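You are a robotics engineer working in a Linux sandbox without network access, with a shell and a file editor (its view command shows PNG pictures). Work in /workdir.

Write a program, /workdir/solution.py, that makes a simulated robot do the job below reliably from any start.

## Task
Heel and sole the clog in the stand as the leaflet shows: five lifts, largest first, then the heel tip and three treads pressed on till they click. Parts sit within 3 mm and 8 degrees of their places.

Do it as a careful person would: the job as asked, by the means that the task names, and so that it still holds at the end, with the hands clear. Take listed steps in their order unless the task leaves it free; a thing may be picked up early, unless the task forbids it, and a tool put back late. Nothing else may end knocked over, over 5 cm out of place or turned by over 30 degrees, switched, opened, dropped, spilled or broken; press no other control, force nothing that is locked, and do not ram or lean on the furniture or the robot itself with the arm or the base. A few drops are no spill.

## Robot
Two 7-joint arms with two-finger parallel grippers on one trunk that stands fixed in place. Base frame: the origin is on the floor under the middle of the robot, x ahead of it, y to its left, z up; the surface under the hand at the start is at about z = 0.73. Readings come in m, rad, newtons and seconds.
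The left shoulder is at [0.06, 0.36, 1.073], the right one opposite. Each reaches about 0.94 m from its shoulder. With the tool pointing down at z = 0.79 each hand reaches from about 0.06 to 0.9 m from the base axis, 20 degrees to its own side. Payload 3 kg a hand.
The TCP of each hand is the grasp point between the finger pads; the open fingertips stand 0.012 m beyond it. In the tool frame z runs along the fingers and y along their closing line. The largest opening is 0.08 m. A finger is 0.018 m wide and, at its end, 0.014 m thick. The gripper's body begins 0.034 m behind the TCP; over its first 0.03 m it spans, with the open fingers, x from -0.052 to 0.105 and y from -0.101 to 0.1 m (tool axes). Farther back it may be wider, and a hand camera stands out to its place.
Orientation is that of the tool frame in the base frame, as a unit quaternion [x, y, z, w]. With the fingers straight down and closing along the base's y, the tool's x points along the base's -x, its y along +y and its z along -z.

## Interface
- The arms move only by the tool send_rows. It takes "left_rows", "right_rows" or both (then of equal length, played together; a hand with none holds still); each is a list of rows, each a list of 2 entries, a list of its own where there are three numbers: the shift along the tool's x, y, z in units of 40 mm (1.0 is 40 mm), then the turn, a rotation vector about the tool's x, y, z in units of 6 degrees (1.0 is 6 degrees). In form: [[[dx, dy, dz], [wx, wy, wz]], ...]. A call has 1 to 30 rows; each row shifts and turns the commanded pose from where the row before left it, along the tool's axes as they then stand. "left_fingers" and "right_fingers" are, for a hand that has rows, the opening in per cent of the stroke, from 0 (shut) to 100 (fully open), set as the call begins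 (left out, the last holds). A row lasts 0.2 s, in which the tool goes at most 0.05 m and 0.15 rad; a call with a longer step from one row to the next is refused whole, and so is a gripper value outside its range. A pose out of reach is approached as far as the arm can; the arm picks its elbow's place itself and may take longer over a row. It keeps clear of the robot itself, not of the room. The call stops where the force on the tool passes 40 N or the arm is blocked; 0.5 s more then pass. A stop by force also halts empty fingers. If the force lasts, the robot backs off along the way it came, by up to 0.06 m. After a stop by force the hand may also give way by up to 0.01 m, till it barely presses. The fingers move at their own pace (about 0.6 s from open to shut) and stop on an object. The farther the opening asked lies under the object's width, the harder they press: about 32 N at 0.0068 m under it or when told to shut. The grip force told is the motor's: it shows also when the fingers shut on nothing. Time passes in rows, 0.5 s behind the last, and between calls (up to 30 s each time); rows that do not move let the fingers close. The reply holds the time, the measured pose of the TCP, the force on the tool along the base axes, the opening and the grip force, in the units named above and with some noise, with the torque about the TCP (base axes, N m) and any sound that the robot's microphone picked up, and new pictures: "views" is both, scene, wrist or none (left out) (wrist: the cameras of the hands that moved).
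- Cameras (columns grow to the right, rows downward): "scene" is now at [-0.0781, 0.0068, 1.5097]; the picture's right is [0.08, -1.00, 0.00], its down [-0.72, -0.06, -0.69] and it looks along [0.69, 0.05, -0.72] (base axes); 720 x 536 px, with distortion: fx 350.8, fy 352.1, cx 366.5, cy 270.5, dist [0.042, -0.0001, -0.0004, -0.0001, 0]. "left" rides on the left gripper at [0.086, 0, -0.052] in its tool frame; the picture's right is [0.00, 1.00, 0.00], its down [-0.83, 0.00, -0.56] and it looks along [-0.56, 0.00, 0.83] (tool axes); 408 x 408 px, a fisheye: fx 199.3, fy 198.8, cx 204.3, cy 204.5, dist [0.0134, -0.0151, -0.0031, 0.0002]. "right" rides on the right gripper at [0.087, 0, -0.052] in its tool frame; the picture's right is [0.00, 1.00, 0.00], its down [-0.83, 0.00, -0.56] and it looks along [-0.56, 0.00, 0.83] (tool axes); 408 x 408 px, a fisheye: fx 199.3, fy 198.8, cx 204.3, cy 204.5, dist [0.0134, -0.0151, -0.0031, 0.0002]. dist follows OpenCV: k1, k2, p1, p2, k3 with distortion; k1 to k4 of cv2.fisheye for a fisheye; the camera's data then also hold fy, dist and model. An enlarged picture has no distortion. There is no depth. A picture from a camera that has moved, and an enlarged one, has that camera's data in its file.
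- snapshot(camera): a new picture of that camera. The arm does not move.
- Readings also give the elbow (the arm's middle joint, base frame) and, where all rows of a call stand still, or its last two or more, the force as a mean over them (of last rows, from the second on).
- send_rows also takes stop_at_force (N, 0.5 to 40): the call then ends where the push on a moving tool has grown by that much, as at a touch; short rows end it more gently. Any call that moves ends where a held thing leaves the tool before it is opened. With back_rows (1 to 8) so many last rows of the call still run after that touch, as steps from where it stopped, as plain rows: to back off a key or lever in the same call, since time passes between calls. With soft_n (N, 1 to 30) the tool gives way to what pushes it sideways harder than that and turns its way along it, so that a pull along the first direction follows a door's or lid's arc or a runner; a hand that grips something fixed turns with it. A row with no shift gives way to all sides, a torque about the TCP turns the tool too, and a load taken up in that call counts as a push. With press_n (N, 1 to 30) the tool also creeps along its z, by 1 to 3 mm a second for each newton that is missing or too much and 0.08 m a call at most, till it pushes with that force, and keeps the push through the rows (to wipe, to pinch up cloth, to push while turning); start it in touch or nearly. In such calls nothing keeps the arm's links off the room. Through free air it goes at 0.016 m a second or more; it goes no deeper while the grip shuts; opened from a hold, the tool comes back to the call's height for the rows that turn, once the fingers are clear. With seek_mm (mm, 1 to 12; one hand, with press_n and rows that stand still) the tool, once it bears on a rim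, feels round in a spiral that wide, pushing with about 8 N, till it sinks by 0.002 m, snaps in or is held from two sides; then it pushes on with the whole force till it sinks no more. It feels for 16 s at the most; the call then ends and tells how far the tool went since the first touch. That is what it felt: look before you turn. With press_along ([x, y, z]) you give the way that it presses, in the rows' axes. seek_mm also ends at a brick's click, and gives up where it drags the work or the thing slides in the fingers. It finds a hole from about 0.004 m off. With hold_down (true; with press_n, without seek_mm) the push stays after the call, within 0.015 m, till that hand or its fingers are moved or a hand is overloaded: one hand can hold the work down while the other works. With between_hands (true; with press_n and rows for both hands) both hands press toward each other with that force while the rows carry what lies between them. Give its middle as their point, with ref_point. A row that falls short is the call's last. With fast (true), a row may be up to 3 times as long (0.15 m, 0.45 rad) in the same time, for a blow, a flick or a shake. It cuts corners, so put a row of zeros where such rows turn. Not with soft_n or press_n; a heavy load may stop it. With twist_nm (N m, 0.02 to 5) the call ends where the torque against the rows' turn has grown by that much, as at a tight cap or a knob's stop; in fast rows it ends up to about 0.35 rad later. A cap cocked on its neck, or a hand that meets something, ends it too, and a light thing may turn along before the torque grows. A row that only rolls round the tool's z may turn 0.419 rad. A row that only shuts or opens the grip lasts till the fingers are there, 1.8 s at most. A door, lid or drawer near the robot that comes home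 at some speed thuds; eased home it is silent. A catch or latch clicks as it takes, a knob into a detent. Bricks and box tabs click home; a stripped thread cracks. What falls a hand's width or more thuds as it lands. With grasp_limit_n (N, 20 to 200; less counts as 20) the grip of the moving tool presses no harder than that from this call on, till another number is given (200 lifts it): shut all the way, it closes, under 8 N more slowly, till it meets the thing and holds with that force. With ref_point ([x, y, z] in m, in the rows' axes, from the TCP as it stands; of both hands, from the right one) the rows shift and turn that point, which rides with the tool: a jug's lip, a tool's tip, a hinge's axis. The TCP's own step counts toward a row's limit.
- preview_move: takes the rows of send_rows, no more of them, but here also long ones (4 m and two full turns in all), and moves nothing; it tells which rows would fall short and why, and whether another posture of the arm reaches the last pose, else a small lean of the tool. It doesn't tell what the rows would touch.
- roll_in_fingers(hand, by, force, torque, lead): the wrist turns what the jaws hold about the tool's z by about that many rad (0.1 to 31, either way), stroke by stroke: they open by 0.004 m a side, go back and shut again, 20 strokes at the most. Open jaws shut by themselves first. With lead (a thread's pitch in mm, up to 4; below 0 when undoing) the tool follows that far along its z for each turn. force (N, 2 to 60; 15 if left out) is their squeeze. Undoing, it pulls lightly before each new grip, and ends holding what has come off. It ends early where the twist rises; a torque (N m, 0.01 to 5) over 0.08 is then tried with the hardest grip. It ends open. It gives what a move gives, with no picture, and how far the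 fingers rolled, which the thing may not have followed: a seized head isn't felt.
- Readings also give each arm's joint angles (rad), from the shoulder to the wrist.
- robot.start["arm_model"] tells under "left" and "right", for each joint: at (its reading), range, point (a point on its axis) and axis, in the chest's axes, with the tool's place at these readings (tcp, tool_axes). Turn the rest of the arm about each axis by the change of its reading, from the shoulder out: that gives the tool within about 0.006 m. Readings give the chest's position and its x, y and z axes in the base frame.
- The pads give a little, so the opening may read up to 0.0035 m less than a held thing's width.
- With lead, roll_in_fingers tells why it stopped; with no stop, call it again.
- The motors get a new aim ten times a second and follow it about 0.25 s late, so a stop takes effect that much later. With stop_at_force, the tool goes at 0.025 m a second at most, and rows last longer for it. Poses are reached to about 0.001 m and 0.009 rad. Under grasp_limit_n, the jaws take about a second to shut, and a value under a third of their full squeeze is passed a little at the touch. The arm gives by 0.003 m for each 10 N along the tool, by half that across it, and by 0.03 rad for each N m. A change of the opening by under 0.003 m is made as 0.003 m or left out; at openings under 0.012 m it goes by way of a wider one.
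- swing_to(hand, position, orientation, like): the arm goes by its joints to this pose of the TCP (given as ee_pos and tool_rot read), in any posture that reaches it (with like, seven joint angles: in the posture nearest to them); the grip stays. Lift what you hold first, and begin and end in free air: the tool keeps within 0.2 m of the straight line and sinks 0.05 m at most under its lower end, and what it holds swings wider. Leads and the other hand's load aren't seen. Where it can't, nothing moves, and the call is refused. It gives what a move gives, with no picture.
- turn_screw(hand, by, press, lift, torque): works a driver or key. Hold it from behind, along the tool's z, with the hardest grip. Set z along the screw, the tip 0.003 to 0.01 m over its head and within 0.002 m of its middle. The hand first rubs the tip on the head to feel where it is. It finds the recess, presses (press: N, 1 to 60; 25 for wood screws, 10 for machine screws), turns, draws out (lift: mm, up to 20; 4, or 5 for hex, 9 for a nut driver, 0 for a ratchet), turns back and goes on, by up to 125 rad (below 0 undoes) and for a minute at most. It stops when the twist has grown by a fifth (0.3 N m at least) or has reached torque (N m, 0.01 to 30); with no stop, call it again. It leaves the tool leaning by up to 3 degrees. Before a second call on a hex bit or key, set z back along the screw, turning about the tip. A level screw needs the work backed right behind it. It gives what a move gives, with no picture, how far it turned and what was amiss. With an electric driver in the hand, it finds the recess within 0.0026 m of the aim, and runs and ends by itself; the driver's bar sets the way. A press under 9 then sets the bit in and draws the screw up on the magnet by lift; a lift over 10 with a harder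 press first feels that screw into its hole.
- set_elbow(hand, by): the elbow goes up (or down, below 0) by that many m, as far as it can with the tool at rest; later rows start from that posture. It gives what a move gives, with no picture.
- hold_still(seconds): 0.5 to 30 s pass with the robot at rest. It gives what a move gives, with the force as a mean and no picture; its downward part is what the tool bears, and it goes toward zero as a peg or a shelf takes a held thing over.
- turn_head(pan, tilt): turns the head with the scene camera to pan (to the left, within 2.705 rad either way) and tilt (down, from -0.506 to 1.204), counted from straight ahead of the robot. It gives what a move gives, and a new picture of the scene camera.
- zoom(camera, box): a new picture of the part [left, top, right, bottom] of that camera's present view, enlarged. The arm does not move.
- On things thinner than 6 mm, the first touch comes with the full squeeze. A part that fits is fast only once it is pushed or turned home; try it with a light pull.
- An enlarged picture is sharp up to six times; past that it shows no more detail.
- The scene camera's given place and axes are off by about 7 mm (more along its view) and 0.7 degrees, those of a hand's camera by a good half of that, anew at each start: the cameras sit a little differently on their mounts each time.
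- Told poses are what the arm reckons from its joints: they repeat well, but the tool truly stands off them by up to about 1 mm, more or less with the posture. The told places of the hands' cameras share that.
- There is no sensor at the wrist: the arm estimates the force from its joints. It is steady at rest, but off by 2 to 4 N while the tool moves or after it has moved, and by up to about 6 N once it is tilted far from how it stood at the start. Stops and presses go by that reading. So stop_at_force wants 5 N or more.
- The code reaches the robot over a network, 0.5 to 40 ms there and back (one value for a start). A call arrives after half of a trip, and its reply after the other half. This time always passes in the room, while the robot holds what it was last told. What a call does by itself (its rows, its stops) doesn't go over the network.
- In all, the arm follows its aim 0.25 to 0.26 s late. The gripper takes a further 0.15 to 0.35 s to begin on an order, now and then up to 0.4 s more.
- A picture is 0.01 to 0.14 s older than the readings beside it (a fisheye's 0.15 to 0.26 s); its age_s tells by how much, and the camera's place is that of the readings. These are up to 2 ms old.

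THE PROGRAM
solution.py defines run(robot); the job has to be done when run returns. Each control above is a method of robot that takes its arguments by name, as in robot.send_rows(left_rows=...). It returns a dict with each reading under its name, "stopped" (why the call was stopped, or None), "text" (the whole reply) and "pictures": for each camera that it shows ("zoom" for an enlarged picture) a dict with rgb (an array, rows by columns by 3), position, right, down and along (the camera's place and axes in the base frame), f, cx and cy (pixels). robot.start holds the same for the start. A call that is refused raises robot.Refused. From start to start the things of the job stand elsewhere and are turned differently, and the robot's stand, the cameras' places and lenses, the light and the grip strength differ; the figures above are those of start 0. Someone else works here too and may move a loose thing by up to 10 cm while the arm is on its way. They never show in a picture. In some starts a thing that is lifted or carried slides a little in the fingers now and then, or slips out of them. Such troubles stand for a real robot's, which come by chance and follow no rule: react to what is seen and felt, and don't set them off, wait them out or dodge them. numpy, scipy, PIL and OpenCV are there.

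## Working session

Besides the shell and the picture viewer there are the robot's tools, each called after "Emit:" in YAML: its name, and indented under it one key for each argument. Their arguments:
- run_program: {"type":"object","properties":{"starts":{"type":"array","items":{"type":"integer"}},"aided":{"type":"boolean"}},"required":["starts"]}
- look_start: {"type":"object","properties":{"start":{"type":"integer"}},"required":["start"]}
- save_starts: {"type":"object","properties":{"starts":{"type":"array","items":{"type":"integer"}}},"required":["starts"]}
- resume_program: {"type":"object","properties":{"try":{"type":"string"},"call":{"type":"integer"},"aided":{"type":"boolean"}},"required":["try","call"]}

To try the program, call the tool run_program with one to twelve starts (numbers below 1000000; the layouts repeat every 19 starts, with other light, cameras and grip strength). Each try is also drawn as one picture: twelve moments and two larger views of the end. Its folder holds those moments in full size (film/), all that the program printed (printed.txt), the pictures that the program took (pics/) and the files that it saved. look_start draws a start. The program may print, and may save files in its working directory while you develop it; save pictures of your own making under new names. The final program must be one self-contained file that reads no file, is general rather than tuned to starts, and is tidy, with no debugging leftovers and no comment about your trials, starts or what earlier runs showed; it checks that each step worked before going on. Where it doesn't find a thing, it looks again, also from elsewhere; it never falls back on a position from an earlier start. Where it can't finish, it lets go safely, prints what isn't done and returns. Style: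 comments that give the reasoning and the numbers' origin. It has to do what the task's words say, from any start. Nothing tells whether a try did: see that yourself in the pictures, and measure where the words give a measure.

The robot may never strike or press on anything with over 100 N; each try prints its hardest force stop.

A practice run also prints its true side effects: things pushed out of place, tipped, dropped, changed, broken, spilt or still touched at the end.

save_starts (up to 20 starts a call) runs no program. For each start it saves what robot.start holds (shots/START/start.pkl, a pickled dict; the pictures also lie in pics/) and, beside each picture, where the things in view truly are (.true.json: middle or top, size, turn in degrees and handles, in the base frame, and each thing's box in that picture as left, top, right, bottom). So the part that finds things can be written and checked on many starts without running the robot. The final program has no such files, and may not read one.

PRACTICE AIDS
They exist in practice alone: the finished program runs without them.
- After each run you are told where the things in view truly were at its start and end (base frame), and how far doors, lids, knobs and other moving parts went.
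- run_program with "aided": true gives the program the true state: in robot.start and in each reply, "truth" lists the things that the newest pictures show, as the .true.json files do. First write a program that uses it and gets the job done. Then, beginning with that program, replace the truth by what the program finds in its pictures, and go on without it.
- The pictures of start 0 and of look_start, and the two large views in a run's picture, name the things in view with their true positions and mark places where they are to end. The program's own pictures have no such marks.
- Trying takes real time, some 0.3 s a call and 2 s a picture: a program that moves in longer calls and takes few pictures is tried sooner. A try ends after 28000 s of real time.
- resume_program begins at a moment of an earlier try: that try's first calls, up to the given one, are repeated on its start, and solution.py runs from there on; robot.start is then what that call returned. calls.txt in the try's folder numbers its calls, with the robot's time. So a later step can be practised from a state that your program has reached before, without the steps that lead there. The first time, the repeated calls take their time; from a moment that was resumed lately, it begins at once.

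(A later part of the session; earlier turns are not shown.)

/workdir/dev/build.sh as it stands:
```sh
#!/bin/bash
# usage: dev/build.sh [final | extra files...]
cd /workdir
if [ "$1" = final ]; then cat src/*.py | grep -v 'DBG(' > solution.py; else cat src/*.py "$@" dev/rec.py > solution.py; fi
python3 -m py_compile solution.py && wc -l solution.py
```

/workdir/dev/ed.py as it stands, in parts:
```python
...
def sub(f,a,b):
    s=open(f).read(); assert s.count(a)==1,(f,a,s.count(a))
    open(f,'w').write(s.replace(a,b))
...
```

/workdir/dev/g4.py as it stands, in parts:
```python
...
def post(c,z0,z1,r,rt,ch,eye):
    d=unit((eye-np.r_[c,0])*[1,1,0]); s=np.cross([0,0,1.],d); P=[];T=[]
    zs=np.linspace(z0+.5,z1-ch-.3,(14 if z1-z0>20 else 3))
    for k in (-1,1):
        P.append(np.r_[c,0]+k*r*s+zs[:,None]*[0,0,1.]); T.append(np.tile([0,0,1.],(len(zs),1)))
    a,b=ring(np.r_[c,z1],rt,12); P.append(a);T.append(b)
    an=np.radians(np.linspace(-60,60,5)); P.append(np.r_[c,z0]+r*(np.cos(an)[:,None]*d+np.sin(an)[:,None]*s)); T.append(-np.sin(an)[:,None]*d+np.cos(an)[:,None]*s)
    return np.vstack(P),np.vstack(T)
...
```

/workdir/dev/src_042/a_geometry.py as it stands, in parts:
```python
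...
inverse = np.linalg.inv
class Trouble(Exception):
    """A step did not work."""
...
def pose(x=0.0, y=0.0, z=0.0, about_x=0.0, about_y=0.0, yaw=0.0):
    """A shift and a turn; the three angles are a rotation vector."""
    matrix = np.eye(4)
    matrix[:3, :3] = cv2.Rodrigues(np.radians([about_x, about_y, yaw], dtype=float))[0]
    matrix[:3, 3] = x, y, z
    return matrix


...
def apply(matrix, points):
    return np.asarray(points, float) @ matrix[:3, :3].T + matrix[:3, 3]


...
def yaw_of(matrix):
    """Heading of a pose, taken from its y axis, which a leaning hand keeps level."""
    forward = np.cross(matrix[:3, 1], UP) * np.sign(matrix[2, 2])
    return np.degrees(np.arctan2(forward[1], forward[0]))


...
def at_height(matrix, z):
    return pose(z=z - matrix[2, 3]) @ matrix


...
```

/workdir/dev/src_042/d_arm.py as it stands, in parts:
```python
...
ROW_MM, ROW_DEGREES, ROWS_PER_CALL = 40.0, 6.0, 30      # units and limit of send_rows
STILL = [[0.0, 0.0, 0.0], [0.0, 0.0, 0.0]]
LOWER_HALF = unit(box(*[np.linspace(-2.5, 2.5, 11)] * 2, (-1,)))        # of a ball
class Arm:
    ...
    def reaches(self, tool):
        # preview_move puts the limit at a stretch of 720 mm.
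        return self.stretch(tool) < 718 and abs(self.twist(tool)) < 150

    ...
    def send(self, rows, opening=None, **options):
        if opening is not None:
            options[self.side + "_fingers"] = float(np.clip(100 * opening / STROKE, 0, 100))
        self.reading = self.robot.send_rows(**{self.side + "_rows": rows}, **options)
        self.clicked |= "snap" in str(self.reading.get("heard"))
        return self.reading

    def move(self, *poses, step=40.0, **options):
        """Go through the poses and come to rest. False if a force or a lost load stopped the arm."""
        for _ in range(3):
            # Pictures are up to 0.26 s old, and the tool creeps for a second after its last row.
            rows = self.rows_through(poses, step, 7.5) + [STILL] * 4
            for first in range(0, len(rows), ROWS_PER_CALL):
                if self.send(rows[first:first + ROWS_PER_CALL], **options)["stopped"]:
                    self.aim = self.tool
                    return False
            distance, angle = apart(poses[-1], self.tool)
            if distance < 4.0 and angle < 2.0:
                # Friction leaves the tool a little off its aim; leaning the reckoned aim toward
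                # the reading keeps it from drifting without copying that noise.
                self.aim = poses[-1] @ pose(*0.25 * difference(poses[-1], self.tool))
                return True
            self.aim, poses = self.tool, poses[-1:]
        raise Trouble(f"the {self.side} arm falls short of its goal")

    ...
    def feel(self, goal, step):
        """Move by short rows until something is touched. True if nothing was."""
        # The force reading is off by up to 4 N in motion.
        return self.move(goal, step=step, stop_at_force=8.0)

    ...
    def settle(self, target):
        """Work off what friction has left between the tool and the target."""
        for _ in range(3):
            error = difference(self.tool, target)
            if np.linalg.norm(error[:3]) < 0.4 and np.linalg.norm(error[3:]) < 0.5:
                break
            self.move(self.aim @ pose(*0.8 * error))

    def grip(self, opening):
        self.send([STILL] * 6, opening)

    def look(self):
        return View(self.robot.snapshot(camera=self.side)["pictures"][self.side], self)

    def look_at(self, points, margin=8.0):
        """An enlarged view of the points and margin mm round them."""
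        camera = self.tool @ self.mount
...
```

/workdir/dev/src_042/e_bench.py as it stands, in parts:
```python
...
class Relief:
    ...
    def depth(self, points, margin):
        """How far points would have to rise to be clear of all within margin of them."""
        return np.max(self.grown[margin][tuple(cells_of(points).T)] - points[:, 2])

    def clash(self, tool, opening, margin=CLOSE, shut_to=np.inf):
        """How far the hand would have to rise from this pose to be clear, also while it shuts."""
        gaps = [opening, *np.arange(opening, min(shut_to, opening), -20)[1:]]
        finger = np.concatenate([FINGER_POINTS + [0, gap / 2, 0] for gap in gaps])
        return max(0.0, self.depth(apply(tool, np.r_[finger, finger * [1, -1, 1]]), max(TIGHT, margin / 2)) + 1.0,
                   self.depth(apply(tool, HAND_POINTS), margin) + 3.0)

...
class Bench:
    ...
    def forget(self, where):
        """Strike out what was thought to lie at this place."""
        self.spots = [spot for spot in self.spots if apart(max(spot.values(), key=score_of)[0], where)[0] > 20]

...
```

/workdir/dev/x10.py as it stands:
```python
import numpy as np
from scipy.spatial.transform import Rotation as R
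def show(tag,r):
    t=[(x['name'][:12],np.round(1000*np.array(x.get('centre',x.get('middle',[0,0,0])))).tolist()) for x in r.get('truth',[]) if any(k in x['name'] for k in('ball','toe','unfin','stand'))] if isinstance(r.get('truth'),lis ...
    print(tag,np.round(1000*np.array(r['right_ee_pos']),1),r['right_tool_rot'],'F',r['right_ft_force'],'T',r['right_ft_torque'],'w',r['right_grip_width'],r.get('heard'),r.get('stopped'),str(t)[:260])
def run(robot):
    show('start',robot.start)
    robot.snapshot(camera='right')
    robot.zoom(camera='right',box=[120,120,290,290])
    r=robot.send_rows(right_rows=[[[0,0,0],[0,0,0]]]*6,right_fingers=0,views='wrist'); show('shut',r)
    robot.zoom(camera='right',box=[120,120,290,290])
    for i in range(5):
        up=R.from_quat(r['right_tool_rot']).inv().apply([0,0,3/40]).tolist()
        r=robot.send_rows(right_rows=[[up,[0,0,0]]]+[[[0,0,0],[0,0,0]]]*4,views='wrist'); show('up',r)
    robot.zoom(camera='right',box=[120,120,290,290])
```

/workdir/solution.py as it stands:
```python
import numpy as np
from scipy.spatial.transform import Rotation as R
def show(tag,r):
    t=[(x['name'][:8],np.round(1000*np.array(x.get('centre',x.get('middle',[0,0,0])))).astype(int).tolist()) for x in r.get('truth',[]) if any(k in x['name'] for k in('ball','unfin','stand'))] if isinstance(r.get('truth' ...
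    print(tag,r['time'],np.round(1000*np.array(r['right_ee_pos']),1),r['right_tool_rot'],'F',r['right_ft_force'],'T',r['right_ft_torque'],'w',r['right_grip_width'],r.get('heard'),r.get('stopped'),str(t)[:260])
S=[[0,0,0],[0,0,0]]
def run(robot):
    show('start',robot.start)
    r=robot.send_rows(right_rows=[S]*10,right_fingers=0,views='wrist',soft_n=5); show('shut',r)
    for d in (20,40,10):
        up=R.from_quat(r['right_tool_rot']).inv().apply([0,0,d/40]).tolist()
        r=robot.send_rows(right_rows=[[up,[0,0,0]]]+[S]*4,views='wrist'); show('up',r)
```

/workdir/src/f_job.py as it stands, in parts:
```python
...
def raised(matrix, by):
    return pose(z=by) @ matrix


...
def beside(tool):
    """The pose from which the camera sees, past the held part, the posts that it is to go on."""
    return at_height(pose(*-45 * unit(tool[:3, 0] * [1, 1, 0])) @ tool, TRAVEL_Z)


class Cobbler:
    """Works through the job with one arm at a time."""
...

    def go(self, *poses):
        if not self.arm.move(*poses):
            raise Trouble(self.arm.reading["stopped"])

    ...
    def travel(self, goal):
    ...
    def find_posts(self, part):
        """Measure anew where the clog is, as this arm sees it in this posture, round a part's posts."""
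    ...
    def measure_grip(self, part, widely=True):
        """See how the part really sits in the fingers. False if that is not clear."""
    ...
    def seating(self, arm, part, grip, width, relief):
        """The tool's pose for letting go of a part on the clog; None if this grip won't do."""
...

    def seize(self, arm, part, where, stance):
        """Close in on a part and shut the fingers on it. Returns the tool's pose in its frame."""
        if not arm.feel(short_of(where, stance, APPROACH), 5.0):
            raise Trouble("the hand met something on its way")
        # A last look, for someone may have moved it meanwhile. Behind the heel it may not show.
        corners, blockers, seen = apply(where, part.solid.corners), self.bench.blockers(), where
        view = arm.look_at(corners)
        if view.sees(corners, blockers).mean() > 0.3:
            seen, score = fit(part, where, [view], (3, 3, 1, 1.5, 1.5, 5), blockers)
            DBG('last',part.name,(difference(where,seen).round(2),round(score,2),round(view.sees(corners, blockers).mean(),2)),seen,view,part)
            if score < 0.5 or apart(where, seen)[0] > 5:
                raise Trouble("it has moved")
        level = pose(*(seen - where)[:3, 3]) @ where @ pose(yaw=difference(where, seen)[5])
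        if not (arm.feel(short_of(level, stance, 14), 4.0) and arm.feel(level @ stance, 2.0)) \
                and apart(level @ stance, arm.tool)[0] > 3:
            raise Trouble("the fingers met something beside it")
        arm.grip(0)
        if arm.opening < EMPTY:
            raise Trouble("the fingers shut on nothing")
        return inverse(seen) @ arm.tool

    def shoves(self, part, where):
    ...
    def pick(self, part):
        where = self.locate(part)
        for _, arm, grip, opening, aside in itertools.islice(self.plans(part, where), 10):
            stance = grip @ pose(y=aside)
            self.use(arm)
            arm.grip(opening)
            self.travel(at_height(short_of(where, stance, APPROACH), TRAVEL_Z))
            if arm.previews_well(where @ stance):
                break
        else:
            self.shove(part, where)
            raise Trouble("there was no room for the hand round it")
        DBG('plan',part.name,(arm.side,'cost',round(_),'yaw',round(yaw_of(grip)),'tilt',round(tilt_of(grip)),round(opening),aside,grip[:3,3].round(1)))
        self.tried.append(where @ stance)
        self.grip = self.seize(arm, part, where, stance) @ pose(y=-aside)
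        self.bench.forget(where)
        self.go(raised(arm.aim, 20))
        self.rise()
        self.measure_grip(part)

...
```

Emit:
resume_program:
  try: "runs/042_start3016"
  call: 338
  aided: true

```text
start 3016: the program ran to its end; ended at 835 s after 4 calls; force stops 0; side effects: clog tread1 is still touched; picture: runs/045_start3016/film.png
truly, at the start (base frame, m): largest heel lift middle [0.66, 0.173, 0.741], turned -82.0 degrees; large heel lift middle [0.671, 0.313, 0.741], turned -90.0 degrees; medium heel lift middle [0.557, 0.169, 0.741], turned 45.0 degrees; small heel lift middle [0.679, 0.088, 0.741], turned 19.0 degrees; smallest heel lift middle [0.572, 0.352, 0.739], turned 1.0 degrees; black heel tip middle [0.741, -0.015, 0.741], turned -37.0 degrees; ball tread middle [0.533, -0.221, 0.741], turned -11.0 degrees; front tread middle [0.569, -0.296, 0.741], turned -90.0 degrees; toe plate middle [0.598, -0.214, 0.741], turned 89.0 degrees; unfinished wooden clog middle [0.575, -0.02, 0.792], turned -90.0 degrees; finished wooden clog middle [0.702, -0.245, 0.778], turned -90.0 degrees; iron shoe stand middle [0.575, -0.02, 0.774], turned -90.0 degrees; green shorts middle [0.746, 0.512, 0.763], its own corners (two of the hem, then the upper outer ends) [[0.7, 0.523, 0.731], [0.709, 0.394, 0.731], [0.814, 0.394, 0.736], [0.839, 0.543, 0.732]], the middle of its top edge [0.766, 0.437, 0.731], 18% lying open; teal work mat middle [0.63, -0.02, 0.733], turned -90.0 degrees; clog leaflet middle [0.896, -0.143, 0.863], turned -88.0 degrees
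truly, at the end (base frame, m): largest heel lift middle [0.576, 0.067, 0.781], turned -91.0 degrees; large heel lift middle [0.576, 0.066, 0.791], turned -90.0 degrees; medium heel lift middle [0.576, 0.065, 0.801], turned -90.0 degrees; small heel lift middle [0.576, 0.064, 0.811], turned -90.0 degrees; smallest heel lift middle [0.577, 0.063, 0.821], turned -91.0 degrees; black heel tip middle [0.576, 0.062, 0.832], turned -91.0 degrees; ball tread middle [0.606, -0.087, 0.899], turned -82.0 degrees; front tread middle [0.569, -0.296, 0.741], turned -90.0 degrees; toe plate middle [0.574, -0.119, 0.831], turned -91.0 degrees; unfinished wooden clog middle [0.575, -0.023, 0.792], turned -91.0 degrees; iron shoe stand middle [0.575, -0.022, 0.774], turned -90.0 degrees; teal work mat middle [0.63, -0.02, 0.733], turned -90.0 degrees; finished wooden clog middle [0.702, -0.246, 0.778], turned -90.0 degrees; clog leaflet middle [0.896, -0.143, 0.863], turned -88.0 degrees; green shorts middle [0.746, 0.512, 0.763], its own corners (two of the hem, then the upper outer ends) [[0.7, 0.523, 0.731], [0.709, 0.394, 0.731], [0.814, 0.394, 0.736], [0.839, 0.543, 0.732]], the middle of its top edge [0.766, 0.437, 0.731], 18% lying open
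start 827.2 [609.2 -95.8 842.4] [0.993, 0.086, -0.084, -0.001] F [2.1, -1.4, 1.1] T [0.19, 0.1, 0.11] w 0.0731 None None [('ball tre', [605, -80, 831]), ('unfinish', [576, -20, 792]), ('iron sho', [575, -20, 774])]
shut 830.3 [608.4 -84.1 843.7] [0.993, 0.084, -0.082, -0.002] F [0.9, 3.7, 2.2] T [0.23, 0.12, -0.05] w 0.0283 None None [('ball tre', [605, -84, 831]), ('unfinish', [576, -23, 792]), ('iron sho', [575, -22, 774])]
up 831.8 [609.  -86.4 861.4] [0.993, 0.084, -0.083, 0.0] F [2.2, -0.8, -0.8] T [0.14, 0.18, 0.03] w 0.0283 None None [('ball tre', [606, -87, 849]), ('unfinish', [575, -23, 792]), ('iron sho', [575, -22, 774])]
up 833.4 [608.8 -86.6 901.6] [0.993, 0.084, -0.083, 0.0] F [1.4, 0.2, -0.1] T [0.05, -0.03, 0.13] w 0.0283 None None [('ball tre', [606, -87, 889]), ('unfinish', [575, -23, 792]), ('iron sho', [575, -22, 774])]
up 834.9 [608.8 -86.9 911.6] [0.993, 0.084, -0.083, 0.0] F [2.8, -0.7, -0.3] T [0.19, 0.24, 0.05] w 0.0283 None None [('ball tre', [606, -87, 899]), ('unfinish', [575, -23, 792]), ('iron sho', [575, -22, 774])]
```

```bash
cd /workdir; cp solution.py dev/x10.py; sed -i "s/\[S\]\*10,right_fingers=0,views='wrist',soft_n=5/[S]*6,right_fingers=0,views='wrist'/" solution.py; grep -n shut solution.py; cat src/e_bench.py | sed -n 1,140p
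```

```text
9:    r=robot.send_rows(right_rows=[S]*6,right_fingers=0,views='wrist'); show('shut',r)


# ---------------------------------------------------------------------------------------------
# The bench: where the mat, the clog and the parts are, and how high everything stands
# ---------------------------------------------------------------------------------------------

CELL = 2.5
GRID_X, GRID_Y = np.arange(150, 1150, CELL), np.arange(-850, 850, CELL)
GRID = plane_grid(np.eye(4), GRID_X, GRID_Y, TABLE_Z + MAT_THICK / 2)
GRID_SHAPE = (len(GRID_X), len(GRID_Y))
ROOMY, CLOSE, TIGHT = 10.0, 5.0, 2.5    # margins round the hand; things are placed to about 2 mm

LIKELY, SEEN, SURE = 0.3, 0.6, 0.8      # scores of a fit; the grain of wood or a shadow gets about 0.2
LYING = (10, 10, 1.0, 1, 1, 10)         # how far a part may lie off a guess: x, y, z and three turns
PROPPED = (10, 10, 10, 10, 10, 10)      # one that has fallen on something
LEVEL = (20, 20, 0.05, 0.02, 0.02, 5)   # and the mat


def disc(radius):
    return cv2.getStructuringElement(cv2.MORPH_ELLIPSE, (2 * int(round(radius / CELL)) + 1,) * 2)


def cells_of(points):
    cells = np.round((points - GRID[0])[:, :2] / CELL).astype(int)
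    return np.clip(cells, 0, np.subtract(GRID_SHAPE, 1))


def distances(marked):
    """How far each cell of the grid is from the nearest marked one."""
    return CELL * cv2.distanceTransform((~marked).astype(np.uint8), cv2.DIST_L2, 5)


def heights_of(solids):
    """The top of the highest of some (solid, pose) over each cell of the grid; 0 where none is."""
    heights = np.zeros(GRID_SHAPE, np.float32)
    for solid, where in solids:
        cells = cells_of(apply(where, solid.corners))
        window = tuple(slice(low, high + 1) for low, high in zip(cells.min(axis=0), cells.max(axis=0)))
        places = GRID.reshape(*GRID_SHAPE, 3)[window]
        tops = solid.top(where, places.reshape(-1, 3)[:, :2]).reshape(places.shape[:2])
        heights[window] = np.maximum(heights[window], tops)
    return heights


def on_grid(view):
    """A view's colours where it would see the bare bench."""
    return sample(view.lab, view.project(GRID).reshape(*GRID_SHAPE, 2))


@functools.cache
def edge_stands(part):
    """The ways in which a part can stand on its edge, upright or leaning, on the plane z = -15."""
    turns = [pose(yaw=heading) @ pose(about_y=tilt) @ spin @ pose(*-part.middle - THICK / 2 * UP)
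             for tilt, end in ((68, 360), (90, 180)) for heading in range(0, end, 20) for spin in spins(0, 360, 20)]
    return [pose(z=-15 - apply(turn, part.solid.corners)[:, 2].min()) @ turn for turn in turns]


def mat_in(patch):
    """The pose of the mat that is most inside a patch of the grid and least around it."""
    inner = tuple((2 * MAT.half[::-1] / CELL).astype(int))
    outer = tuple(((2 * MAT.half[::-1] + 80) / CELL).astype(int))
    best = (-np.inf, None)
    for yaw in range(-90, 90, 3):
        turn = cv2.getRotationMatrix2D((len(GRID_Y) / 2, len(GRID_X) / 2), -yaw, 1)
        turned = cv2.warpAffine(patch.astype(np.float32), turn, GRID_SHAPE[::-1])
        within, around = (cv2.boxFilter(turned, -1, size, normalize=False, borderType=cv2.BORDER_CONSTANT)
                          for size in (inner, outer))
        _, score, _, cell = cv2.minMaxLoc(3 * within - around)
        if score > best[0]:
            column, row = cv2.invertAffineTransform(turn) @ [*cell, 1]
            best = (score, pose(GRID_X[0] + row * CELL, GRID_Y[0] + column * CELL, TABLE_Z + MAT_THICK, yaw=yaw))
    return best[1]


def find_mat(view):
    """The teal mat in a view: (pose, agreement).

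    A colour cast can make green cloth as teal as the mat. So several limits of colour are tried,
    and the mat's edges decide."""
    lab, seen = on_grid(view), view.sees(GRID).reshape(GRID_SHAPE)
    roughs = [mat_in(seen & (lab[..., 1] < red) & (lab[..., 2] < yellow))
              for red, yellow in ((-2, -3), (-2, 2), (-2, 8), (2, 2), (-6, 8))]
    fits = [fit(MAT, rough, [view], LEVEL, (), (40, 25, 12, 8), agreement_all_round) for rough in roughs]
    return max(fits, key=score_of)


class Relief:
    """How high things stand all over the bench, to keep the hand off them."""

    def __init__(self, heights):
        self.heights = heights
        self.grown = {margin: cv2.dilate(heights, disc(margin)) for margin in (ROOMY, CLOSE, TIGHT)}

    def depth(self, points, margin):
        """How far points would have to rise to be clear of all within margin of them."""
        return np.max(self.grown[margin][tuple(cells_of(points).T)] - points[:, 2])

    def clash(self, tool, opening, margin=CLOSE, shut_to=np.inf):
        """How far the hand would have to rise from this pose to be clear, also while it shuts."""
        gaps = [opening, *np.arange(opening, min(shut_to, opening), -20)[1:]]
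        finger = np.concatenate([FINGER_POINTS + [0, gap / 2, 0] for gap in gaps])
        return max(0.0, self.depth(apply(tool, np.r_[finger, finger * [1, -1, 1]]), max(TIGHT, margin / 2)) + 1.0,
                   self.depth(apply(tool, HAND_POINTS), margin) + 3.0)

    def admits(self, arm, tool):
        """Whether an arm reaches a pose with its forearm clear."""
        return arm.reaches(tool) and self.depth(arm.forearm(tool), ROOMY) < -4


class Bench:
    """All that is known of the bench."""

    def __init__(self):
        self.mat = self.clog = self.sample = None
        self.mounted = []
        self.spots = []                         # where something lies: {part: (pose, score)} each
        self.bare = np.zeros(GRID_SHAPE, bool)  # cells seen to bear nothing, or only a part
        self.pale = np.zeros(GRID_SHAPE, int)   # views that show a cell pale, less those that show it bare

    @property
    def unmounted(self):
        return [part for part in PARTS if part not in self.mounted]

    @property
    def loose(self):
        """The likeliest way to share the spots among the parts: {part: pose}."""
        parts = self.unmounted
        scores = np.array([[spot.get(part, (None, 0.0))[1] for part in parts] for spot in self.spots])
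        pairs = zip(*linear_sum_assignment(scores.reshape(len(self.spots), len(parts)), maximize=True))
        return {parts[column]: self.spots[row][parts[column]][0] for row, column in pairs
                if scores[row, column] > LIKELY}

    def ground(self, points):
        return self.mat[2, 3] - MAT_THICK * (MAT.beyond(self.mat, points) > 0)

    def rest(self, part, where, surface=None, nudge=0.0):
        """How a part lies at this place and heading, on the bare ground or on a map of heights.

        It rests on the facet, under its weight, of the hull of what is below it. With nudge, its
        weight is taken to act that much nearer to the low side."""
```

Emit:
resume_program:
  try: "runs/042_start3016"
  call: 338
  aided: true

```text
start 3016: the program ran to its end; ended at 834 s after 4 calls; force stops 0; side effects: clog tread1 is still touched; picture: runs/046_start3016/film.png
truly, at the start (base frame, m): largest heel lift middle [0.66, 0.173, 0.741], turned -82.0 degrees; large heel lift middle [0.671, 0.313, 0.741], turned -90.0 degrees; medium heel lift middle [0.557, 0.169, 0.741], turned 45.0 degrees; small heel lift middle [0.679, 0.088, 0.741], turned 19.0 degrees; smallest heel lift middle [0.572, 0.352, 0.739], turned 1.0 degrees; black heel tip middle [0.741, -0.015, 0.741], turned -37.0 degrees; ball tread middle [0.533, -0.221, 0.741], turned -11.0 degrees; front tread middle [0.569, -0.296, 0.741], turned -90.0 degrees; toe plate middle [0.598, -0.214, 0.741], turned 89.0 degrees; unfinished wooden clog middle [0.575, -0.02, 0.792], turned -90.0 degrees; finished wooden clog middle [0.702, -0.245, 0.778], turned -90.0 degrees; iron shoe stand middle [0.575, -0.02, 0.774], turned -90.0 degrees; green shorts middle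 [0.746, 0.512, 0.763], its own corners (two of the hem, then the upper outer ends) [[0.7, 0.523, 0.731], [0.709, 0.394, 0.731], [0.814, 0.394, 0.736], [0.839, 0.543, 0.732]], the middle of its top edge [0.766, 0.437, 0.731], 18% lying open; teal work mat middle [0.63, -0.02, 0.733], turned -90.0 degrees; clog leaflet middle [0.896, -0.143, 0.863], turned -88.0 degrees
truly, at the end (base frame, m): largest heel lift middle [0.607, 0.063, 0.792], turned -99.0 degrees; large heel lift middle [0.605, 0.062, 0.802], turned -99.0 degrees; medium heel lift middle [0.603, 0.06, 0.812], turned -99.0 degrees; small heel lift middle [0.602, 0.059, 0.822], turned -100.0 degrees; smallest heel lift middle [0.6, 0.058, 0.831], turned -100.0 degrees; black heel tip middle [0.598, 0.057, 0.842], turned -99.0 degrees; ball tread middle [0.608, -0.095, 0.898], turned -80.0 degrees; front tread middle [0.569, -0.296, 0.741], turned -90.0 degrees; toe plate middle [0.57, -0.122, 0.835], turned -99.0 degrees; unfinished wooden clog middle [0.591, -0.026, 0.8], turned -99.0 degrees; iron shoe stand middle [0.576, -0.026, 0.774], turned -91.0 degrees; teal work mat middle [0.63, -0.02, 0.733], turned -90.0 degrees; finished wooden clog middle [0.702, -0.246, 0.778], turned -90.0 degrees; clog leaflet middle [0.896, -0.143, 0.863], turned -88.0 degrees; green shorts middle [0.746, 0.512, 0.763], its own corners (two of the hem, then the upper outer ends) [[0.7, 0.523, 0.731], [0.709, 0.394, 0.731], [0.814, 0.394, 0.736], [0.839, 0.543, 0.732]], the middle of its top edge [0.766, 0.437, 0.731], 18% lying open
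start 827.2 [609.2 -95.8 842.4] [0.993, 0.086, -0.084, -0.001] F [2.1, -1.4, 1.1] T [0.19, 0.1, 0.11] w 0.0731 None None [('ball tre', [605, -80, 831]), ('unfinish', [576, -20, 792]), ('iron sho', [575, -20, 774])]
shut 829.5 [608.  -85.8 844.6] [0.993, 0.084, -0.082, -0.007] F [0.1, 17.6, 0.3] T [0.43, 0.08, -0.17] w 0.0296 None None [('ball tre', [605, -86, 832]), ('unfinish', [576, -23, 792]), ('iron sho', [575, -22, 774])]
up 831.0 [608.7 -90.9 861.2] [0.993, 0.082, -0.082, -0.004] F [-0.7, 7.1, -2.7] T [0.37, -0.24, -0.22] w 0.0281 None None [('ball tre', [607, -91, 848]), ('unfinish', [593, -27, 803]), ('iron sho', [576, -26, 774])]
up 832.6 [609.7 -95.1 902. ] [0.993, 0.084, -0.083, 0.0] F [-0.3, -1.9, 1.2] T [0.22, -0.16, 0.01] w 0.0283 None None [('ball tre', [608, -95, 888]), ('unfinish', [591, -26, 800]), ('iron sho', [576, -26, 774])]
up 834.1 [609.7 -95.3 912.5] [0.993, 0.084, -0.083, 0.0] F [1.2, -1.5, -0.2] T [0.25, 0.06, 0.03] w 0.0283 None None [('ball tre', [608, -95, 898]), ('unfinish', [591, -26, 800]), ('iron sho', [576, -26, 774])]
```

```bash
cd /workdir; cat dev/ed.py; python3 - <<'EOF'
import sys; sys.path.insert(0,'dev')
from ed import *
sub(A,'''    def grip(self, opening):
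        self.send([STILL] * 6, opening)
''','''    def grip(self, opening):
        self.send([STILL] * 6, opening)

    def shut_yielding(self):
        """Shut the fingers, giving way to what they meet; 5 N is just over the reading's error."""
        self.send([STILL] * 10, 0, soft_n=5)
        self.aim = self.tool
''')
sub(J,'''    def seize(self, arm, part, where, stance):
''','''    def seize(self, arm, part, where, stance, yielding=False):
''')
sub(J,'''            raise Trouble("the fingers met something beside it")
        arm.grip(0)
''','''            raise Trouble("the fingers met something beside it")
        if yielding:
            arm.shut_yielding()
        else:
            arm.grip(0)
''')
sub(J,'''        self.grip = self.seize(arm, part, where, stance) @ pose(y=-aside)
        self.bench.forget(where)
        self.go(raised(arm.aim, 20))
''','''        # A part that has fallen on the clog may hang on a post. Pulled sideways or lifted fast, it
        # would bind there and take the clog out of its stand.
        on_clog = apply(where, part.solid.corners)[:, 2].min() > self.bench.mat[2, 3] + 15
        held = self.seize(arm, part, where, stance, yielding=on_clog)
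        self.grip = held @ pose(y=(inverse(held) @ grip)[1, 3])     # the jaws have centred it
        self.bench.forget(where)
        self.go(raised(arm.aim, 20), step=2.0 if on_clog else FAST)
''')
sub(J,'''    def go(self, *poses):
        if not self.arm.move(*poses):
''','''    def go(self, *poses, step=FAST):
        if not self.arm.move(*poses, step=step):
''')
sub(A,'''    def move(self, *poses, step=40.0, **options):''','''    def move(self, *poses, step=FAST, **options):''')
sub(A,'''STILL = [[0.0''','''FAST = 40.0                                             # mm a row in free air; 50 are allowed
STILL = [[0.0''')
EOF
dev/build.sh; cat dev/x2.py; cat dev/batch.py dev/story.py
```

```text
V='/workdir/src/c_vision.py'; J='/workdir/src/f_job.py'; A='/workdir/src/d_arm.py'; B='/workdir/src/e_bench.py'; S='/workdir/src/b_shapes.py'; G='/workdir/src/a_geometry.py'
def sub(f,a,b):
    s=open(f).read(); assert s.count(a)==1,(f,a,s.count(a))
    open(f,'w').write(s.replace(a,b))
def between(f,a,b,new):
    s=open(f).read(); assert s.count(a)==1,(f,a,s.count(a)); i=s.index(a); j=s.index(b,i+1) if b else len(s)
    open(f,'w').write(s[:i]+new+s[j:])
2113 solution.py


# ---- dev: the fingers are opened over the stand, to practise the recovery
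_mount=Cobbler.mount; _dropped=set()
_DROP={'medium lift':(-60,-25,30),'smallest lift':(-60,-25,30),'heel tip':(-60,-25,30),'toe plate':(-60,-20,30),'ball tread':(-20,140,60),'front tread':(-60,60,50)}
def _m(k,part,seek):
    b,arm=k.bench,k.arm
    if part.name in _DROP and part.name not in _dropped:
        _dropped.add(part.name); a,z,w=_DROP[part.name]
        rng=np.random.default_rng(int(b.clog[0,3]*7+abs(b.clog[1,3])*13)+PARTS.index(part))
        x=rng.uniform(a,z); y=rng.uniform(-w,w)
        at=apply(b.clog,[x,y,0]); goal=arm.aim.copy(); goal[:2,3]=at[:2]
        if not arm.reaches(goal): goal=hand_down(*at[:2],TRAVEL_Z,180)
        d=unit((goal-arm.aim)[:3,3]*[1,1,0]); speed=rng.choice([0.1,0.1,15])
        k.travel(pose(*-1.5*speed*d)@goal)
        arm.send(arm.rows_through([pose(*1.5*speed*d)@goal],speed+.01,7.5)+[STILL]*6,arm.opening+5); arm.aim=arm.tool
        raise Trouble('TEST DROP')
    return _mount(k,part,seek)
Cobbler.mount=_m
def _w(k):
    for k.arm in k.arms: k.park()
    skip=False
    for part in PARTS:
        if skip and part in HEEL_PARTS: continue
        try: k.fit_on(part)
        except Trouble as t:
            print(part.name,'GIVEN UP',t)
            if k.grip is not None: k.set_down(part)
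            skip=True
    k.park()
Cobbler.work=_w
import sys,glob,re
for f in sorted(glob.glob(f'/workdir/runs/{sys.argv[1]}_start*/log.txt'),key=lambda f:int(re.search(r'start(\d+)',f)[1])):
    L=open(f).read().split('\n'); s=int(re.search(r'start(\d+)',f)[1])
    print('==',s,'layout',s%19,'snaps',sum('heard=snap' in l for l in L),'setdowns',sum('setdown' in l for l in L),'inspects',sum('] inspect' in l for l in L),'' if any('PRINT Done' in l for l in L) else 'NOT DONE')
    n=''
    for l in L:
        m=re.match(r' *(\[\d+\])',l); n=m[1] if m else n
        if l.startswith('PRINT') and 'Done' not in l or re.search('pressed|seek',l): print('   ',n,re.sub(r'stopped in row.*?: |; the commanded.*|; trying again|PRINT ','',l)[:150])
import sys,re
for run in sys.argv[1:]:
    print('==',run); last=None; n=0
    for l in open(f'/workdir/runs/{run}/log.txt'):
        l=l.rstrip()
        if 'truth' in l:
            t=l[l.index('rel'):]
            if t!=last: print('      at',t)
            last=t
        elif re.search(r'PRINT|shove|plan |stopped=s| seat | pressed ',l):
            l=re.sub(r'; trying again','',l)
            if l.startswith('PRINT') and l==locals().get('pl'): continue
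            pl=l; print(re.sub(r'\s+',' ',l)[:150])
```

```bash
cd /workdir; cat dev/x8.py; sed -n 95,215p src/b_shapes.py
```

```text
# ---- dev: the fingers are opened right over the posts, to practise the recovery
_mount=Cobbler.mount; _dropped=set()
def _m(k,part,seek):
    b,arm=k.bench,k.arm
    if part.name not in _dropped and k.seating(arm,part,k.grip,arm.opening,b.relief()) is not None:
        _dropped.add(part.name)
        rng=np.random.default_rng(int(b.clog[0,3]*70+abs(b.clog[1,3])*130)+PARTS.index(part))
        over=(PIN_TOP if part in HEEL_PARTS else STUD_TOP)-part.seat[2,3]
        lifted=lambda by: raised(b.clog@part.seat@k.grip,by)
        k.travel(beside(lifted(0))); k.measure_grip(part); k.find_posts(part)
        h=min(over+rng.choice([2,8,8,25,100]),TRAVEL_Z-lifted(0)[2,3]); d=rng.normal(0,rng.choice([0.3,1.5,4]),2)
        k.go(at_height(pose(*d)@lifted(0),TRAVEL_Z),pose(*d)@lifted(h))
        arm.grip(arm.opening+5)
        raise Trouble('TEST DROP h %.0f d %s'%(h-over,d.round(1)))
    return _mount(k,part,seek)
Cobbler.mount=_m
        pieces = [(self.silhouette(eye), self.tangents)]
        # Upright edges show where the sides turn away from the eye.
        for index in np.flatnonzero(facing != np.roll(facing, 1)):
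            sight = unit((eye - self.rim[index]) * [1, 1, 0])
            side = np.cross(sight, UP)
            side *= np.sign(side @ self.outward[index])
            foot = self.rim[np.argmax(self.rim @ side)] if abs(side @ self.outward[index]) > 0.9 \
                else self.rim[index]
            slant = np.linalg.norm((eye - foot)[:2]) / np.linalg.norm(eye - foot)
            if slant > 0.4:
                pieces.append(segment(foot + 2.5 * UP, foot + (self.height - 2.5) * UP, 4))
        for x, y in self.sockets if below or self.is_lift else ():
            pieces.append(circle((x, y, 0 if below else self.height), HOLE_RADIUS, np.arange(0, 360, 30)))
        for (x, half), side in itertools.product(self.ribs if enlarged and not below else (), (-1, 1)):
            edge = x + side * RIB_HALF
            # Seen at a slant, the near flank of a rib is a dark line with two edges.
            flank = side * unit(eye - [edge, 0, THICK])[0] > 0.55
            for z in (THICK, RIB_FOOT) if flank else (THICK,):
                pieces.append(segment((edge, 3 - half, z), (edge, half - 3, z), 9 if flank else 4))
            pieces.append(segment((x - 0.7, side * half, THICK - 0.2), (x + 0.7, side * half, THICK - 0.2), 2))
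        points, tangents = join(pieces)
        return apply(self.squash, points), tangents


def heel_part(name, layer):
    """Lifts and tip are D-shaped, share their flat front and lose 2 mm of radius per layer."""
    radius, front, bevel = 28.95 - 2 * layer, 25.9, 0.6
    arcs = [(0, 0, radius, 90, 270), (front - bevel, bevel - radius, bevel, 270, 360),
            (front - bevel, radius - bevel, bevel, 0, 90)]
    # Across, the 18 mm pads just lie on the straight sides; lengthwise they take both ends.
    grips = [(8.0, 0), (8.0, 180), ((front - radius) / 2, 90), ((front - radius) / 2, 270)]
    seat = pose(HEEL_X, 0, SEAT_Z + layer * THICK)
    return Part(name, arcs, 9.95, bevel, seat, grips, soft=layer == 5, sockets=[(x - HEEL_X, 0) for x in PINS_X])


def tread(name, studs, rear_width, front_width, yaws, soft=True):
    """Treads are trapezoids, 30 mm long, with round corners and their sockets half way along."""
    corner = 3.0
    slope = np.arctan2(rear_width - front_width, 60.0)
    inner_x = 15.0 - corner
    middle = (rear_width + front_width) / 4 - corner / np.cos(slope)
    rear, front, angle = middle + inner_x * np.tan(slope), middle - inner_x * np.tan(slope), np.degrees(slope)
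    arcs = [(inner_x, front, corner, 0, 90 - angle), (-inner_x, rear, corner, 90 - angle, 180),
            (-inner_x, -rear, corner, 180, 270 + angle), (inner_x, -front, corner, 270 + angle, 360)]
    ribs = [(at, (rear_width + front_width) / 4 - at * np.tan(slope) - 4) for at in np.linspace(-10, 10, 4)]
    x, y = studs
    return Part(name, arcs, 9.5, 0.85, pose(x, 0, SOLE_Z), [(0.0, yaw) for yaw in yaws], soft, [(0, -y), (0, y)], ribs)


HEEL_PARTS = [heel_part(name, layer) for layer, name in enumerate(
    ["largest lift", "large lift", "medium lift", "small lift", "smallest lift", "heel tip"])]
# The leaflet puts the treads on in one step. The two that taper strongly are held by their
# parallel ends, so they go first, while there is still room for a finger between them.
TREADS = [tread("toe plate", STUDS[2], 49.9, 28.0, (90, 270), soft=False),
          tread("ball tread", STUDS[0], 46.0, 58.1, (90, 270)),
          tread("front tread", STUDS[1], 58.0, 52.0, (0, 180))]
PARTS = HEEL_PARTS + TREADS
TURN_OVER = pose(z=THICK, about_x=180)  # leaves a part's outline where it was


class Clog:
    """The clog as it lies in its stand. Its frame is on the mat, under its middle."""

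    # x, half width and height of the upturned face; a 2 mm chamfer runs along its sides.
    STATIONS = np.array([
        (-120, 6.7, 40), (-112.3, 18.8, 40), (-102, 26, 40), (-88, 29.1, 40), (-61, 28.1, 40),
        (-45.2, 27.1, 45.8), (-27.2, 28.1, 61.7), (-3, 33.4, 86.1), (11.8, 36.1, 90),
        (44.3, 39, 90), (74.1, 36.3, 90), (97.7, 28.2, 90), (112, 18, 90), (120, 6.1, 90)], float)
    plane_z = (SEAT_Z + SOLE_Z) / 2
    radius = 125.0

    def __init__(self):
        corners = np.r_[self.STATIONS * [1, -1, 1], self.STATIONS[::-1]]
        pieces = []
        for start, end in zip(corners, np.roll(corners, -1, axis=0)):
            count = max(3, int(np.linalg.norm(end - start) / 3.5))
            points, tangents = segment(start, end, count + 2)
            pieces.append((points[1:-1], tangents[1:-1]))
        self.rim, self.tangents = join(pieces)
        self.shoulder = self.rim + 2.0 * (np.sign(self.rim) * [0, 1, 0] - UP)
        self.outward = unit(np.cross(self.tangents, UP))
        self.posts = [(x, 0.0, SEAT_Z, PIN_TOP) for x in PINS_X]
        self.posts += [(x, side * y, SOLE_Z, STUD_TOP) for x, y in STUDS for side in (-1, 1)]
        self.pins = [Solid(box((x - 2.5, x + 2.5), (y - 2.5, y + 2.5), (foot, top))) for x, y, foot, top in self.posts]
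        self.body = [self.slab(self.STATIONS[first:last]) for first, last in ((0, 5), (4, 7), (6, 9), (8, 14))]
        # The stand: foot plate, heel rest with its stops, toe rest with its stops; then the strap.
        self.stand = [Solid(box(xs, (-half, half), zs)) for xs, half, zs in (
            ((-135, 135), 45, (0, 10)), ((-122, -73), 35, (0, 35)), ((-128, -121), 15, (0, 38)),
            ((84, 120), 36, (0, 68)), ((84, 93), 39, (0, 76)), ((120, 127), 15, (0, 88)), ((14, 76), 42, (30, 74)))]

    @staticmethod
    def slab(stations):
        top = np.r_[stations, stations * [1, -1, 1]]
        return Solid(np.r_[top, top - 18 * UP])

    def contour(self, eye, enlarged=False):
        # The sides that face the eye end among straps and stops, so only the others are used.
        far = np.sum(unit(eye - self.rim) * self.outward, axis=1) < 0.03
        normal = grazing_normal(self.rim, self.tangents, eye)
        outer = np.sum((self.shoulder - self.rim) * normal, axis=1) > 0
        pieces = [(np.where(outer[:, None], self.shoulder, self.rim)[far], self.tangents[far])]
        for x, y, foot, top in self.posts:
            pieces.append(circle((x, y, top), PIN_END_RADIUS, np.arange(0, 360, 45)))
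            side = PIN_RADIUS * unit(np.cross(eye - [x, y, 0], UP))
            count = 14 if foot == SEAT_Z else 2
            for flank in (side, -side):
                pieces.append(segment(flank + [x, y, foot + 1], flank + [x, y, top - 2.5], count))
        points, tangents = join(pieces)
        seen = ~hidden(eye, points, [(solid, np.eye(4), -0.7) for solid in self.body[2:]])
        return points[seen], tangents[seen]


class FinishedClog:
    """The sample that stands on the mat: the same clog, right way up."""

    plane_z, radius = 55.0, 125.0

    def __init__(self, clog):
        def footbed(face):
            x, y, z = face.T
            return np.c_[x, y + 2 * np.sign(y), SOLE_Z + THICK - z + np.interp(x, (-55, -10, 110), (15.7, 22, 24))]
```

```bash
cd /workdir; grep -n "^STUDS\|^PINS_X\|^SEAT_Z\|^PIN_TOP\|STUD_TOP =" src/*.py; cat > dev/x11.py <<'EOF'


# ---- dev: a tread is let go with one socket over a wrong stud, to practise the recovery
_mount=Cobbler.mount; _dropped=set()
def _m(k,part,seek):
    b,arm=k.bench,k.arm
    if part.name not in _dropped and not part.is_lift and k.seating(arm,part,k.grip,arm.opening,b.relief()) is not None:
        _dropped.add(part.name)
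        rng=np.random.default_rng(int(b.clog[0,3]*70+abs(b.clog[1,3])*130)+PARTS.index(part))
        lifted=lambda by: raised(b.clog@part.seat@k.grip,by)
        k.travel(beside(lifted(0))); k.measure_grip(part); k.find_posts(part)
        relief=b.relief()
        free=[t for t in TREADS if t not in b.mounted]
        for _ in range(300):
            t=free[rng.integers(len(free))]; side=rng.choice([-1,1])
            stud=apply(t.seat,[0,side*abs(t.sockets[0][1]),0]); sx,sy=part.sockets[rng.integers(2)]
            w=b.clog@pose(*stud,yaw=rng.uniform(-180,180))@pose(-sx,-sy,0)
            over=STUD_TOP-SOLE_Z
            tool=raised(w@k.grip,over+0.5)
            rel=inverse(b.clog)@w
            others=[apply(q.seat,[0,s*abs(q.sockets[0][1]),0]) for q in TREADS for s in (-1,1)]
            others=[o for o in others if np.linalg.norm(o-stud)>1]
            rim=apply(rel,part.rim)[:,:2].astype(np.float32)
            clear=all(cv2.pointPolygonTest(rim,(float(o[0]),float(o[1])),True)<-3 for o in others)
            if clear and abs(rel[1,3])<31 and arm.reaches(tool) and relief.clash(tool,arm.opening+6)==0 and relief.depth(apply(raised(w,over+1),part.solid.corners),TIGHT)<0:
                break
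        else: return _mount(k,part,seek)
        k.travel(at_height(tool,TRAVEL_Z)); k.go(raised(tool,4)); arm.settle(raised(tool,4)); arm.feel(raised(tool,-3.5),1.2)
        arm.grip(arm.opening+6)
        raise Trouble('TEST DROP at %s yaw %.0f'%(rel[:2,3].round(),yaw_of(rel)))
    return _mount(k,part,seek)
Cobbler.mount=_m
EOF
dev/build.sh dev/x11.py
```

```text
src/b_shapes.py:9:SEAT_Z, SOLE_Z = 40.0, 90.0         # heel seat and forepart over the mat
src/b_shapes.py:10:PIN_TOP, STUD_TOP = 96.0, 95.0
src/b_shapes.py:11:PINS_X = (-96.0, -78.0)             # the clog's x runs from its middle toward the toe
src/b_shapes.py:13:STUDS = ((28.0, 13.0), (62.0, 17.0), (96.0, 8.0))       # x and half spacing of each pair
2145 solution.py
```

Emit:
run_program:
  starts: [300,301,302,303]
  aided: true

```text
start 300: the program ran to its end; ended at 712 s after 332 calls; force stops 0; side effects: none; picture: runs/047_start300/film.png
truly, at the start (base frame, m): largest heel lift middle [0.662, 0.138, 0.741], turned -82.0 degrees; large heel lift middle [0.504, 0.264, 0.741], turned 39.0 degrees; medium heel lift middle [0.49, 0.073, 0.739], turned -2.0 degrees; small heel lift middle [0.695, 0.008, 0.741], turned -29.0 degrees; smallest heel lift middle [0.71, 0.254, 0.741], turned 57.0 degrees; black heel tip middle [0.733, -0.101, 0.741], turned 36.0 degrees; ball tread middle [0.404, -0.171, 0.735], turned 16.0 degrees; front tread middle [0.485, -0.417, 0.739], turned -126.0 degrees; toe plate middle [0.601, -0.318, 0.741], turned 169.0 degrees; unfinished wooden clog middle [0.575, -0.07, 0.792], turned -90.0 degrees; iron shoe stand middle [0.575, -0.07, 0.774], turned -90.0 degrees; teal work mat middle [0.63, -0.07, 0.733], turned -90.0 degrees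; finished wooden clog middle [0.702, -0.295, 0.778], turned -90.0 degrees; green shorts middle [0.746, 0.462, 0.763], its own corners (two of the hem, then the upper outer ends) [[0.7, 0.473, 0.731], [0.709, 0.344, 0.731], [0.814, 0.344, 0.736], [0.839, 0.493, 0.732]], the middle of its top edge [0.766, 0.387, 0.731], 18% lying open
truly, at the end (base frame, m): largest heel lift middle [0.575, 0.021, 0.781], turned -90.0 degrees; large heel lift middle [0.575, 0.021, 0.791], turned -90.0 degrees; medium heel lift middle [0.575, 0.019, 0.801], turned -90.0 degrees; small heel lift middle [0.575, 0.018, 0.811], turned -89.0 degrees; smallest heel lift middle [0.575, 0.017, 0.821], turned -89.0 degrees; black heel tip middle [0.575, 0.016, 0.832], turned -89.0 degrees; ball tread middle [0.576, -0.097, 0.831], turned -89.0 degrees; front tread middle [0.577, -0.131, 0.831], turned -90.0 degrees; toe plate middle [0.577, -0.165, 0.831], turned -89.0 degrees; green shorts middle [0.746, 0.462, 0.763], its own corners (two of the hem, then the upper outer ends) [[0.7, 0.473, 0.731], [0.709, 0.344, 0.731], [0.814, 0.344, 0.736], [0.839, 0.493, 0.732]], the middle of its top edge [0.766, 0.387, 0.731], 18% lying open; finished wooden clog middle [0.702, -0.295, 0.778], turned -90.0 degrees

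start 301: the program ran to its end; ended at 762 s after 364 calls; force stops 0; side effects: none; picture: runs/047_start301/film.png
truly, at the start (base frame, m): largest heel lift middle [0.719, 0.202, 0.741], turned 100.0 degrees; large heel lift middle [0.611, 0.257, 0.741], turned -122.0 degrees; medium heel lift middle [0.49, 0.278, 0.74], turned 117.0 degrees; small heel lift middle [0.705, 0.1, 0.741], turned -96.0 degrees; smallest heel lift middle [0.731, 0.311, 0.741], turned -115.0 degrees; black heel tip middle [0.75, -0.034, 0.741], turned 171.0 degrees; ball tread middle [0.458, -0.205, 0.735], turned 143.0 degrees; front tread middle [0.517, -0.392, 0.739], turned -180.0 degrees; toe plate middle [0.621, -0.432, 0.735], turned -103.0 degrees; finished wooden clog middle [0.702, -0.245, 0.778], turned -90.0 degrees; unfinished wooden clog middle [0.575, -0.02, 0.792], turned -90.0 degrees; iron shoe stand middle [0.575, -0.02, 0.774], turned -90.0 degrees
truly, at the end (base frame, m): largest heel lift middle [0.575, 0.07, 0.781], turned -89.0 degrees; large heel lift middle [0.575, 0.069, 0.791], turned -89.0 degrees; medium heel lift middle [0.575, 0.068, 0.801], turned -89.0 degrees; small heel lift middle [0.575, 0.067, 0.811], turned -90.0 degrees; smallest heel lift middle [0.575, 0.066, 0.821], turned -90.0 degrees; black heel tip middle [0.575, 0.065, 0.832], turned -89.0 degrees; ball tread middle [0.576, -0.049, 0.831], turned -90.0 degrees; front tread middle [0.576, -0.083, 0.831], turned -90.0 degrees; toe plate middle [0.576, -0.117, 0.831], turned -90.0 degrees; green shorts middle [0.746, 0.513, 0.763], its own corners (two of the hem, then the upper outer ends) [[0.7, 0.523, 0.731], [0.709, 0.394, 0.731], [0.813, 0.395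, 0.736], [0.839, 0.543, 0.732]], the middle of its top edge [0.766, 0.437, 0.731], 18% lying open

start 302: the program ran to its end; ended at 961 s after 426 calls; force stops 0; side effects: none; picture: runs/047_start302/film.png
truly, at the start (base frame, m): largest heel lift middle [0.788, 0.28, 0.741], turned -95.0 degrees; large heel lift middle [0.541, 0.291, 0.74], turned -119.0 degrees; medium heel lift middle [0.535, 0.099, 0.739], turned 6.0 degrees; small heel lift middle [0.717, 0.162, 0.741], turned -128.0 degrees; smallest heel lift middle [0.68, 0.355, 0.741], turned -88.0 degrees; black heel tip middle [0.742, 0.018, 0.741], turned 137.0 degrees; ball tread middle [0.478, -0.08, 0.735], turned -115.0 degrees; front tread middle [0.609, -0.107, 0.741], turned 6.0 degrees; toe plate middle [0.673, -0.095, 0.741], turned 168.0 degrees; unfinished wooden clog middle [0.625, 0.08, 0.792], turned -90.0 degrees; iron shoe stand middle [0.625, 0.08, 0.774], turned -90.0 degrees; finished wooden clog middle [0.752, -0.145, 0.778], turned -90.0 degrees; teal work mat middle [0.68, 0.08, 0.733], turned -90.0 degrees
truly, at the end (base frame, m): largest heel lift middle [0.626, 0.169, 0.781], turned -90.0 degrees; large heel lift middle [0.627, 0.168, 0.791], turned -90.0 degrees; medium heel lift middle [0.627, 0.167, 0.801], turned -90.0 degrees; small heel lift middle [0.627, 0.165, 0.811], turned -91.0 degrees; smallest heel lift middle [0.627, 0.164, 0.821], turned -91.0 degrees; black heel tip middle [0.627, 0.164, 0.832], turned -90.0 degrees; ball tread middle [0.626, 0.05, 0.831], turned -90.0 degrees; front tread middle [0.626, 0.016, 0.831], turned -90.0 degrees; toe plate middle [0.626, -0.018, 0.831], turned -90.0 degrees

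start 303: the program ran to its end; ended at 1075 s after 458 calls; force stops 0; side effects: none; picture: runs/047_start303/film.png
truly, at the start (base frame, m): largest heel lift middle [0.66, 0.123, 0.741], turned -82.0 degrees; large heel lift middle [0.558, 0.273, 0.741], turned -45.0 degrees; medium heel lift middle [0.548, 0.141, 0.741], turned -94.0 degrees; small heel lift middle [0.666, -0.051, 0.741], turned 81.0 degrees; smallest heel lift middle [0.773, 0.166, 0.739], turned 0.0 degrees; black heel tip middle [0.743, -0.082, 0.741], turned 64.0 degrees; ball tread middle [0.532, -0.258, 0.741], turned 135.0 degrees; front tread middle [0.56, -0.452, 0.738], turned -150.0 degrees; toe plate middle [0.412, -0.325, 0.735], turned -95.0 degrees; unfinished wooden clog middle [0.575, -0.07, 0.792], turned -90.0 degrees; iron shoe stand middle [0.575, -0.07, 0.774], turned -90.0 degrees; finished wooden clog middle [0.702, -0.295, 0.778], turned -90.0 degrees; teal work mat middle [0.63, -0.07, 0.733], turned -90.0 degrees; green shorts middle [0.746, 0.462, 0.763], its own corners (two of the hem, then the upper outer ends) [[0.7, 0.473, 0.731], [0.709, 0.344, 0.731], [0.814, 0.344, 0.736], [0.839, 0.493, 0.732]], the middle of its top edge [0.766, 0.387, 0.731], 18% lying open
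truly, at the end (base frame, m): largest heel lift middle [0.577, 0.02, 0.781], turned -90.0 degrees; large heel lift middle [0.577, 0.019, 0.791], turned -90.0 degrees; medium heel lift middle [0.577, 0.018, 0.801], turned -90.0 degrees; small heel lift middle [0.577, 0.017, 0.811], turned -90.0 degrees; smallest heel lift middle [0.577, 0.016, 0.821], turned -90.0 degrees; black heel tip middle [0.577, 0.015, 0.832], turned -90.0 degrees; ball tread middle [0.577, -0.098, 0.831], turned -90.0 degrees; front tread middle [0.577, -0.132, 0.831], turned -90.0 degrees; toe plate middle [0.577, -0.166, 0.831], turned -90.0 degrees; green shorts middle [0.746, 0.462, 0.763], its own corners (two of the hem, then the upper outer ends) [[0.7, 0.473, 0.731], [0.709, 0.344, 0.731], [0.814, 0.344, 0.736], [0.839, 0.493, 0.732]], the middle of its top edge [0.766, 0.387, 0.731], 18% lying open; finished wooden clog middle [0.702, -0.295, 0.778], turned -90.0 degrees
```

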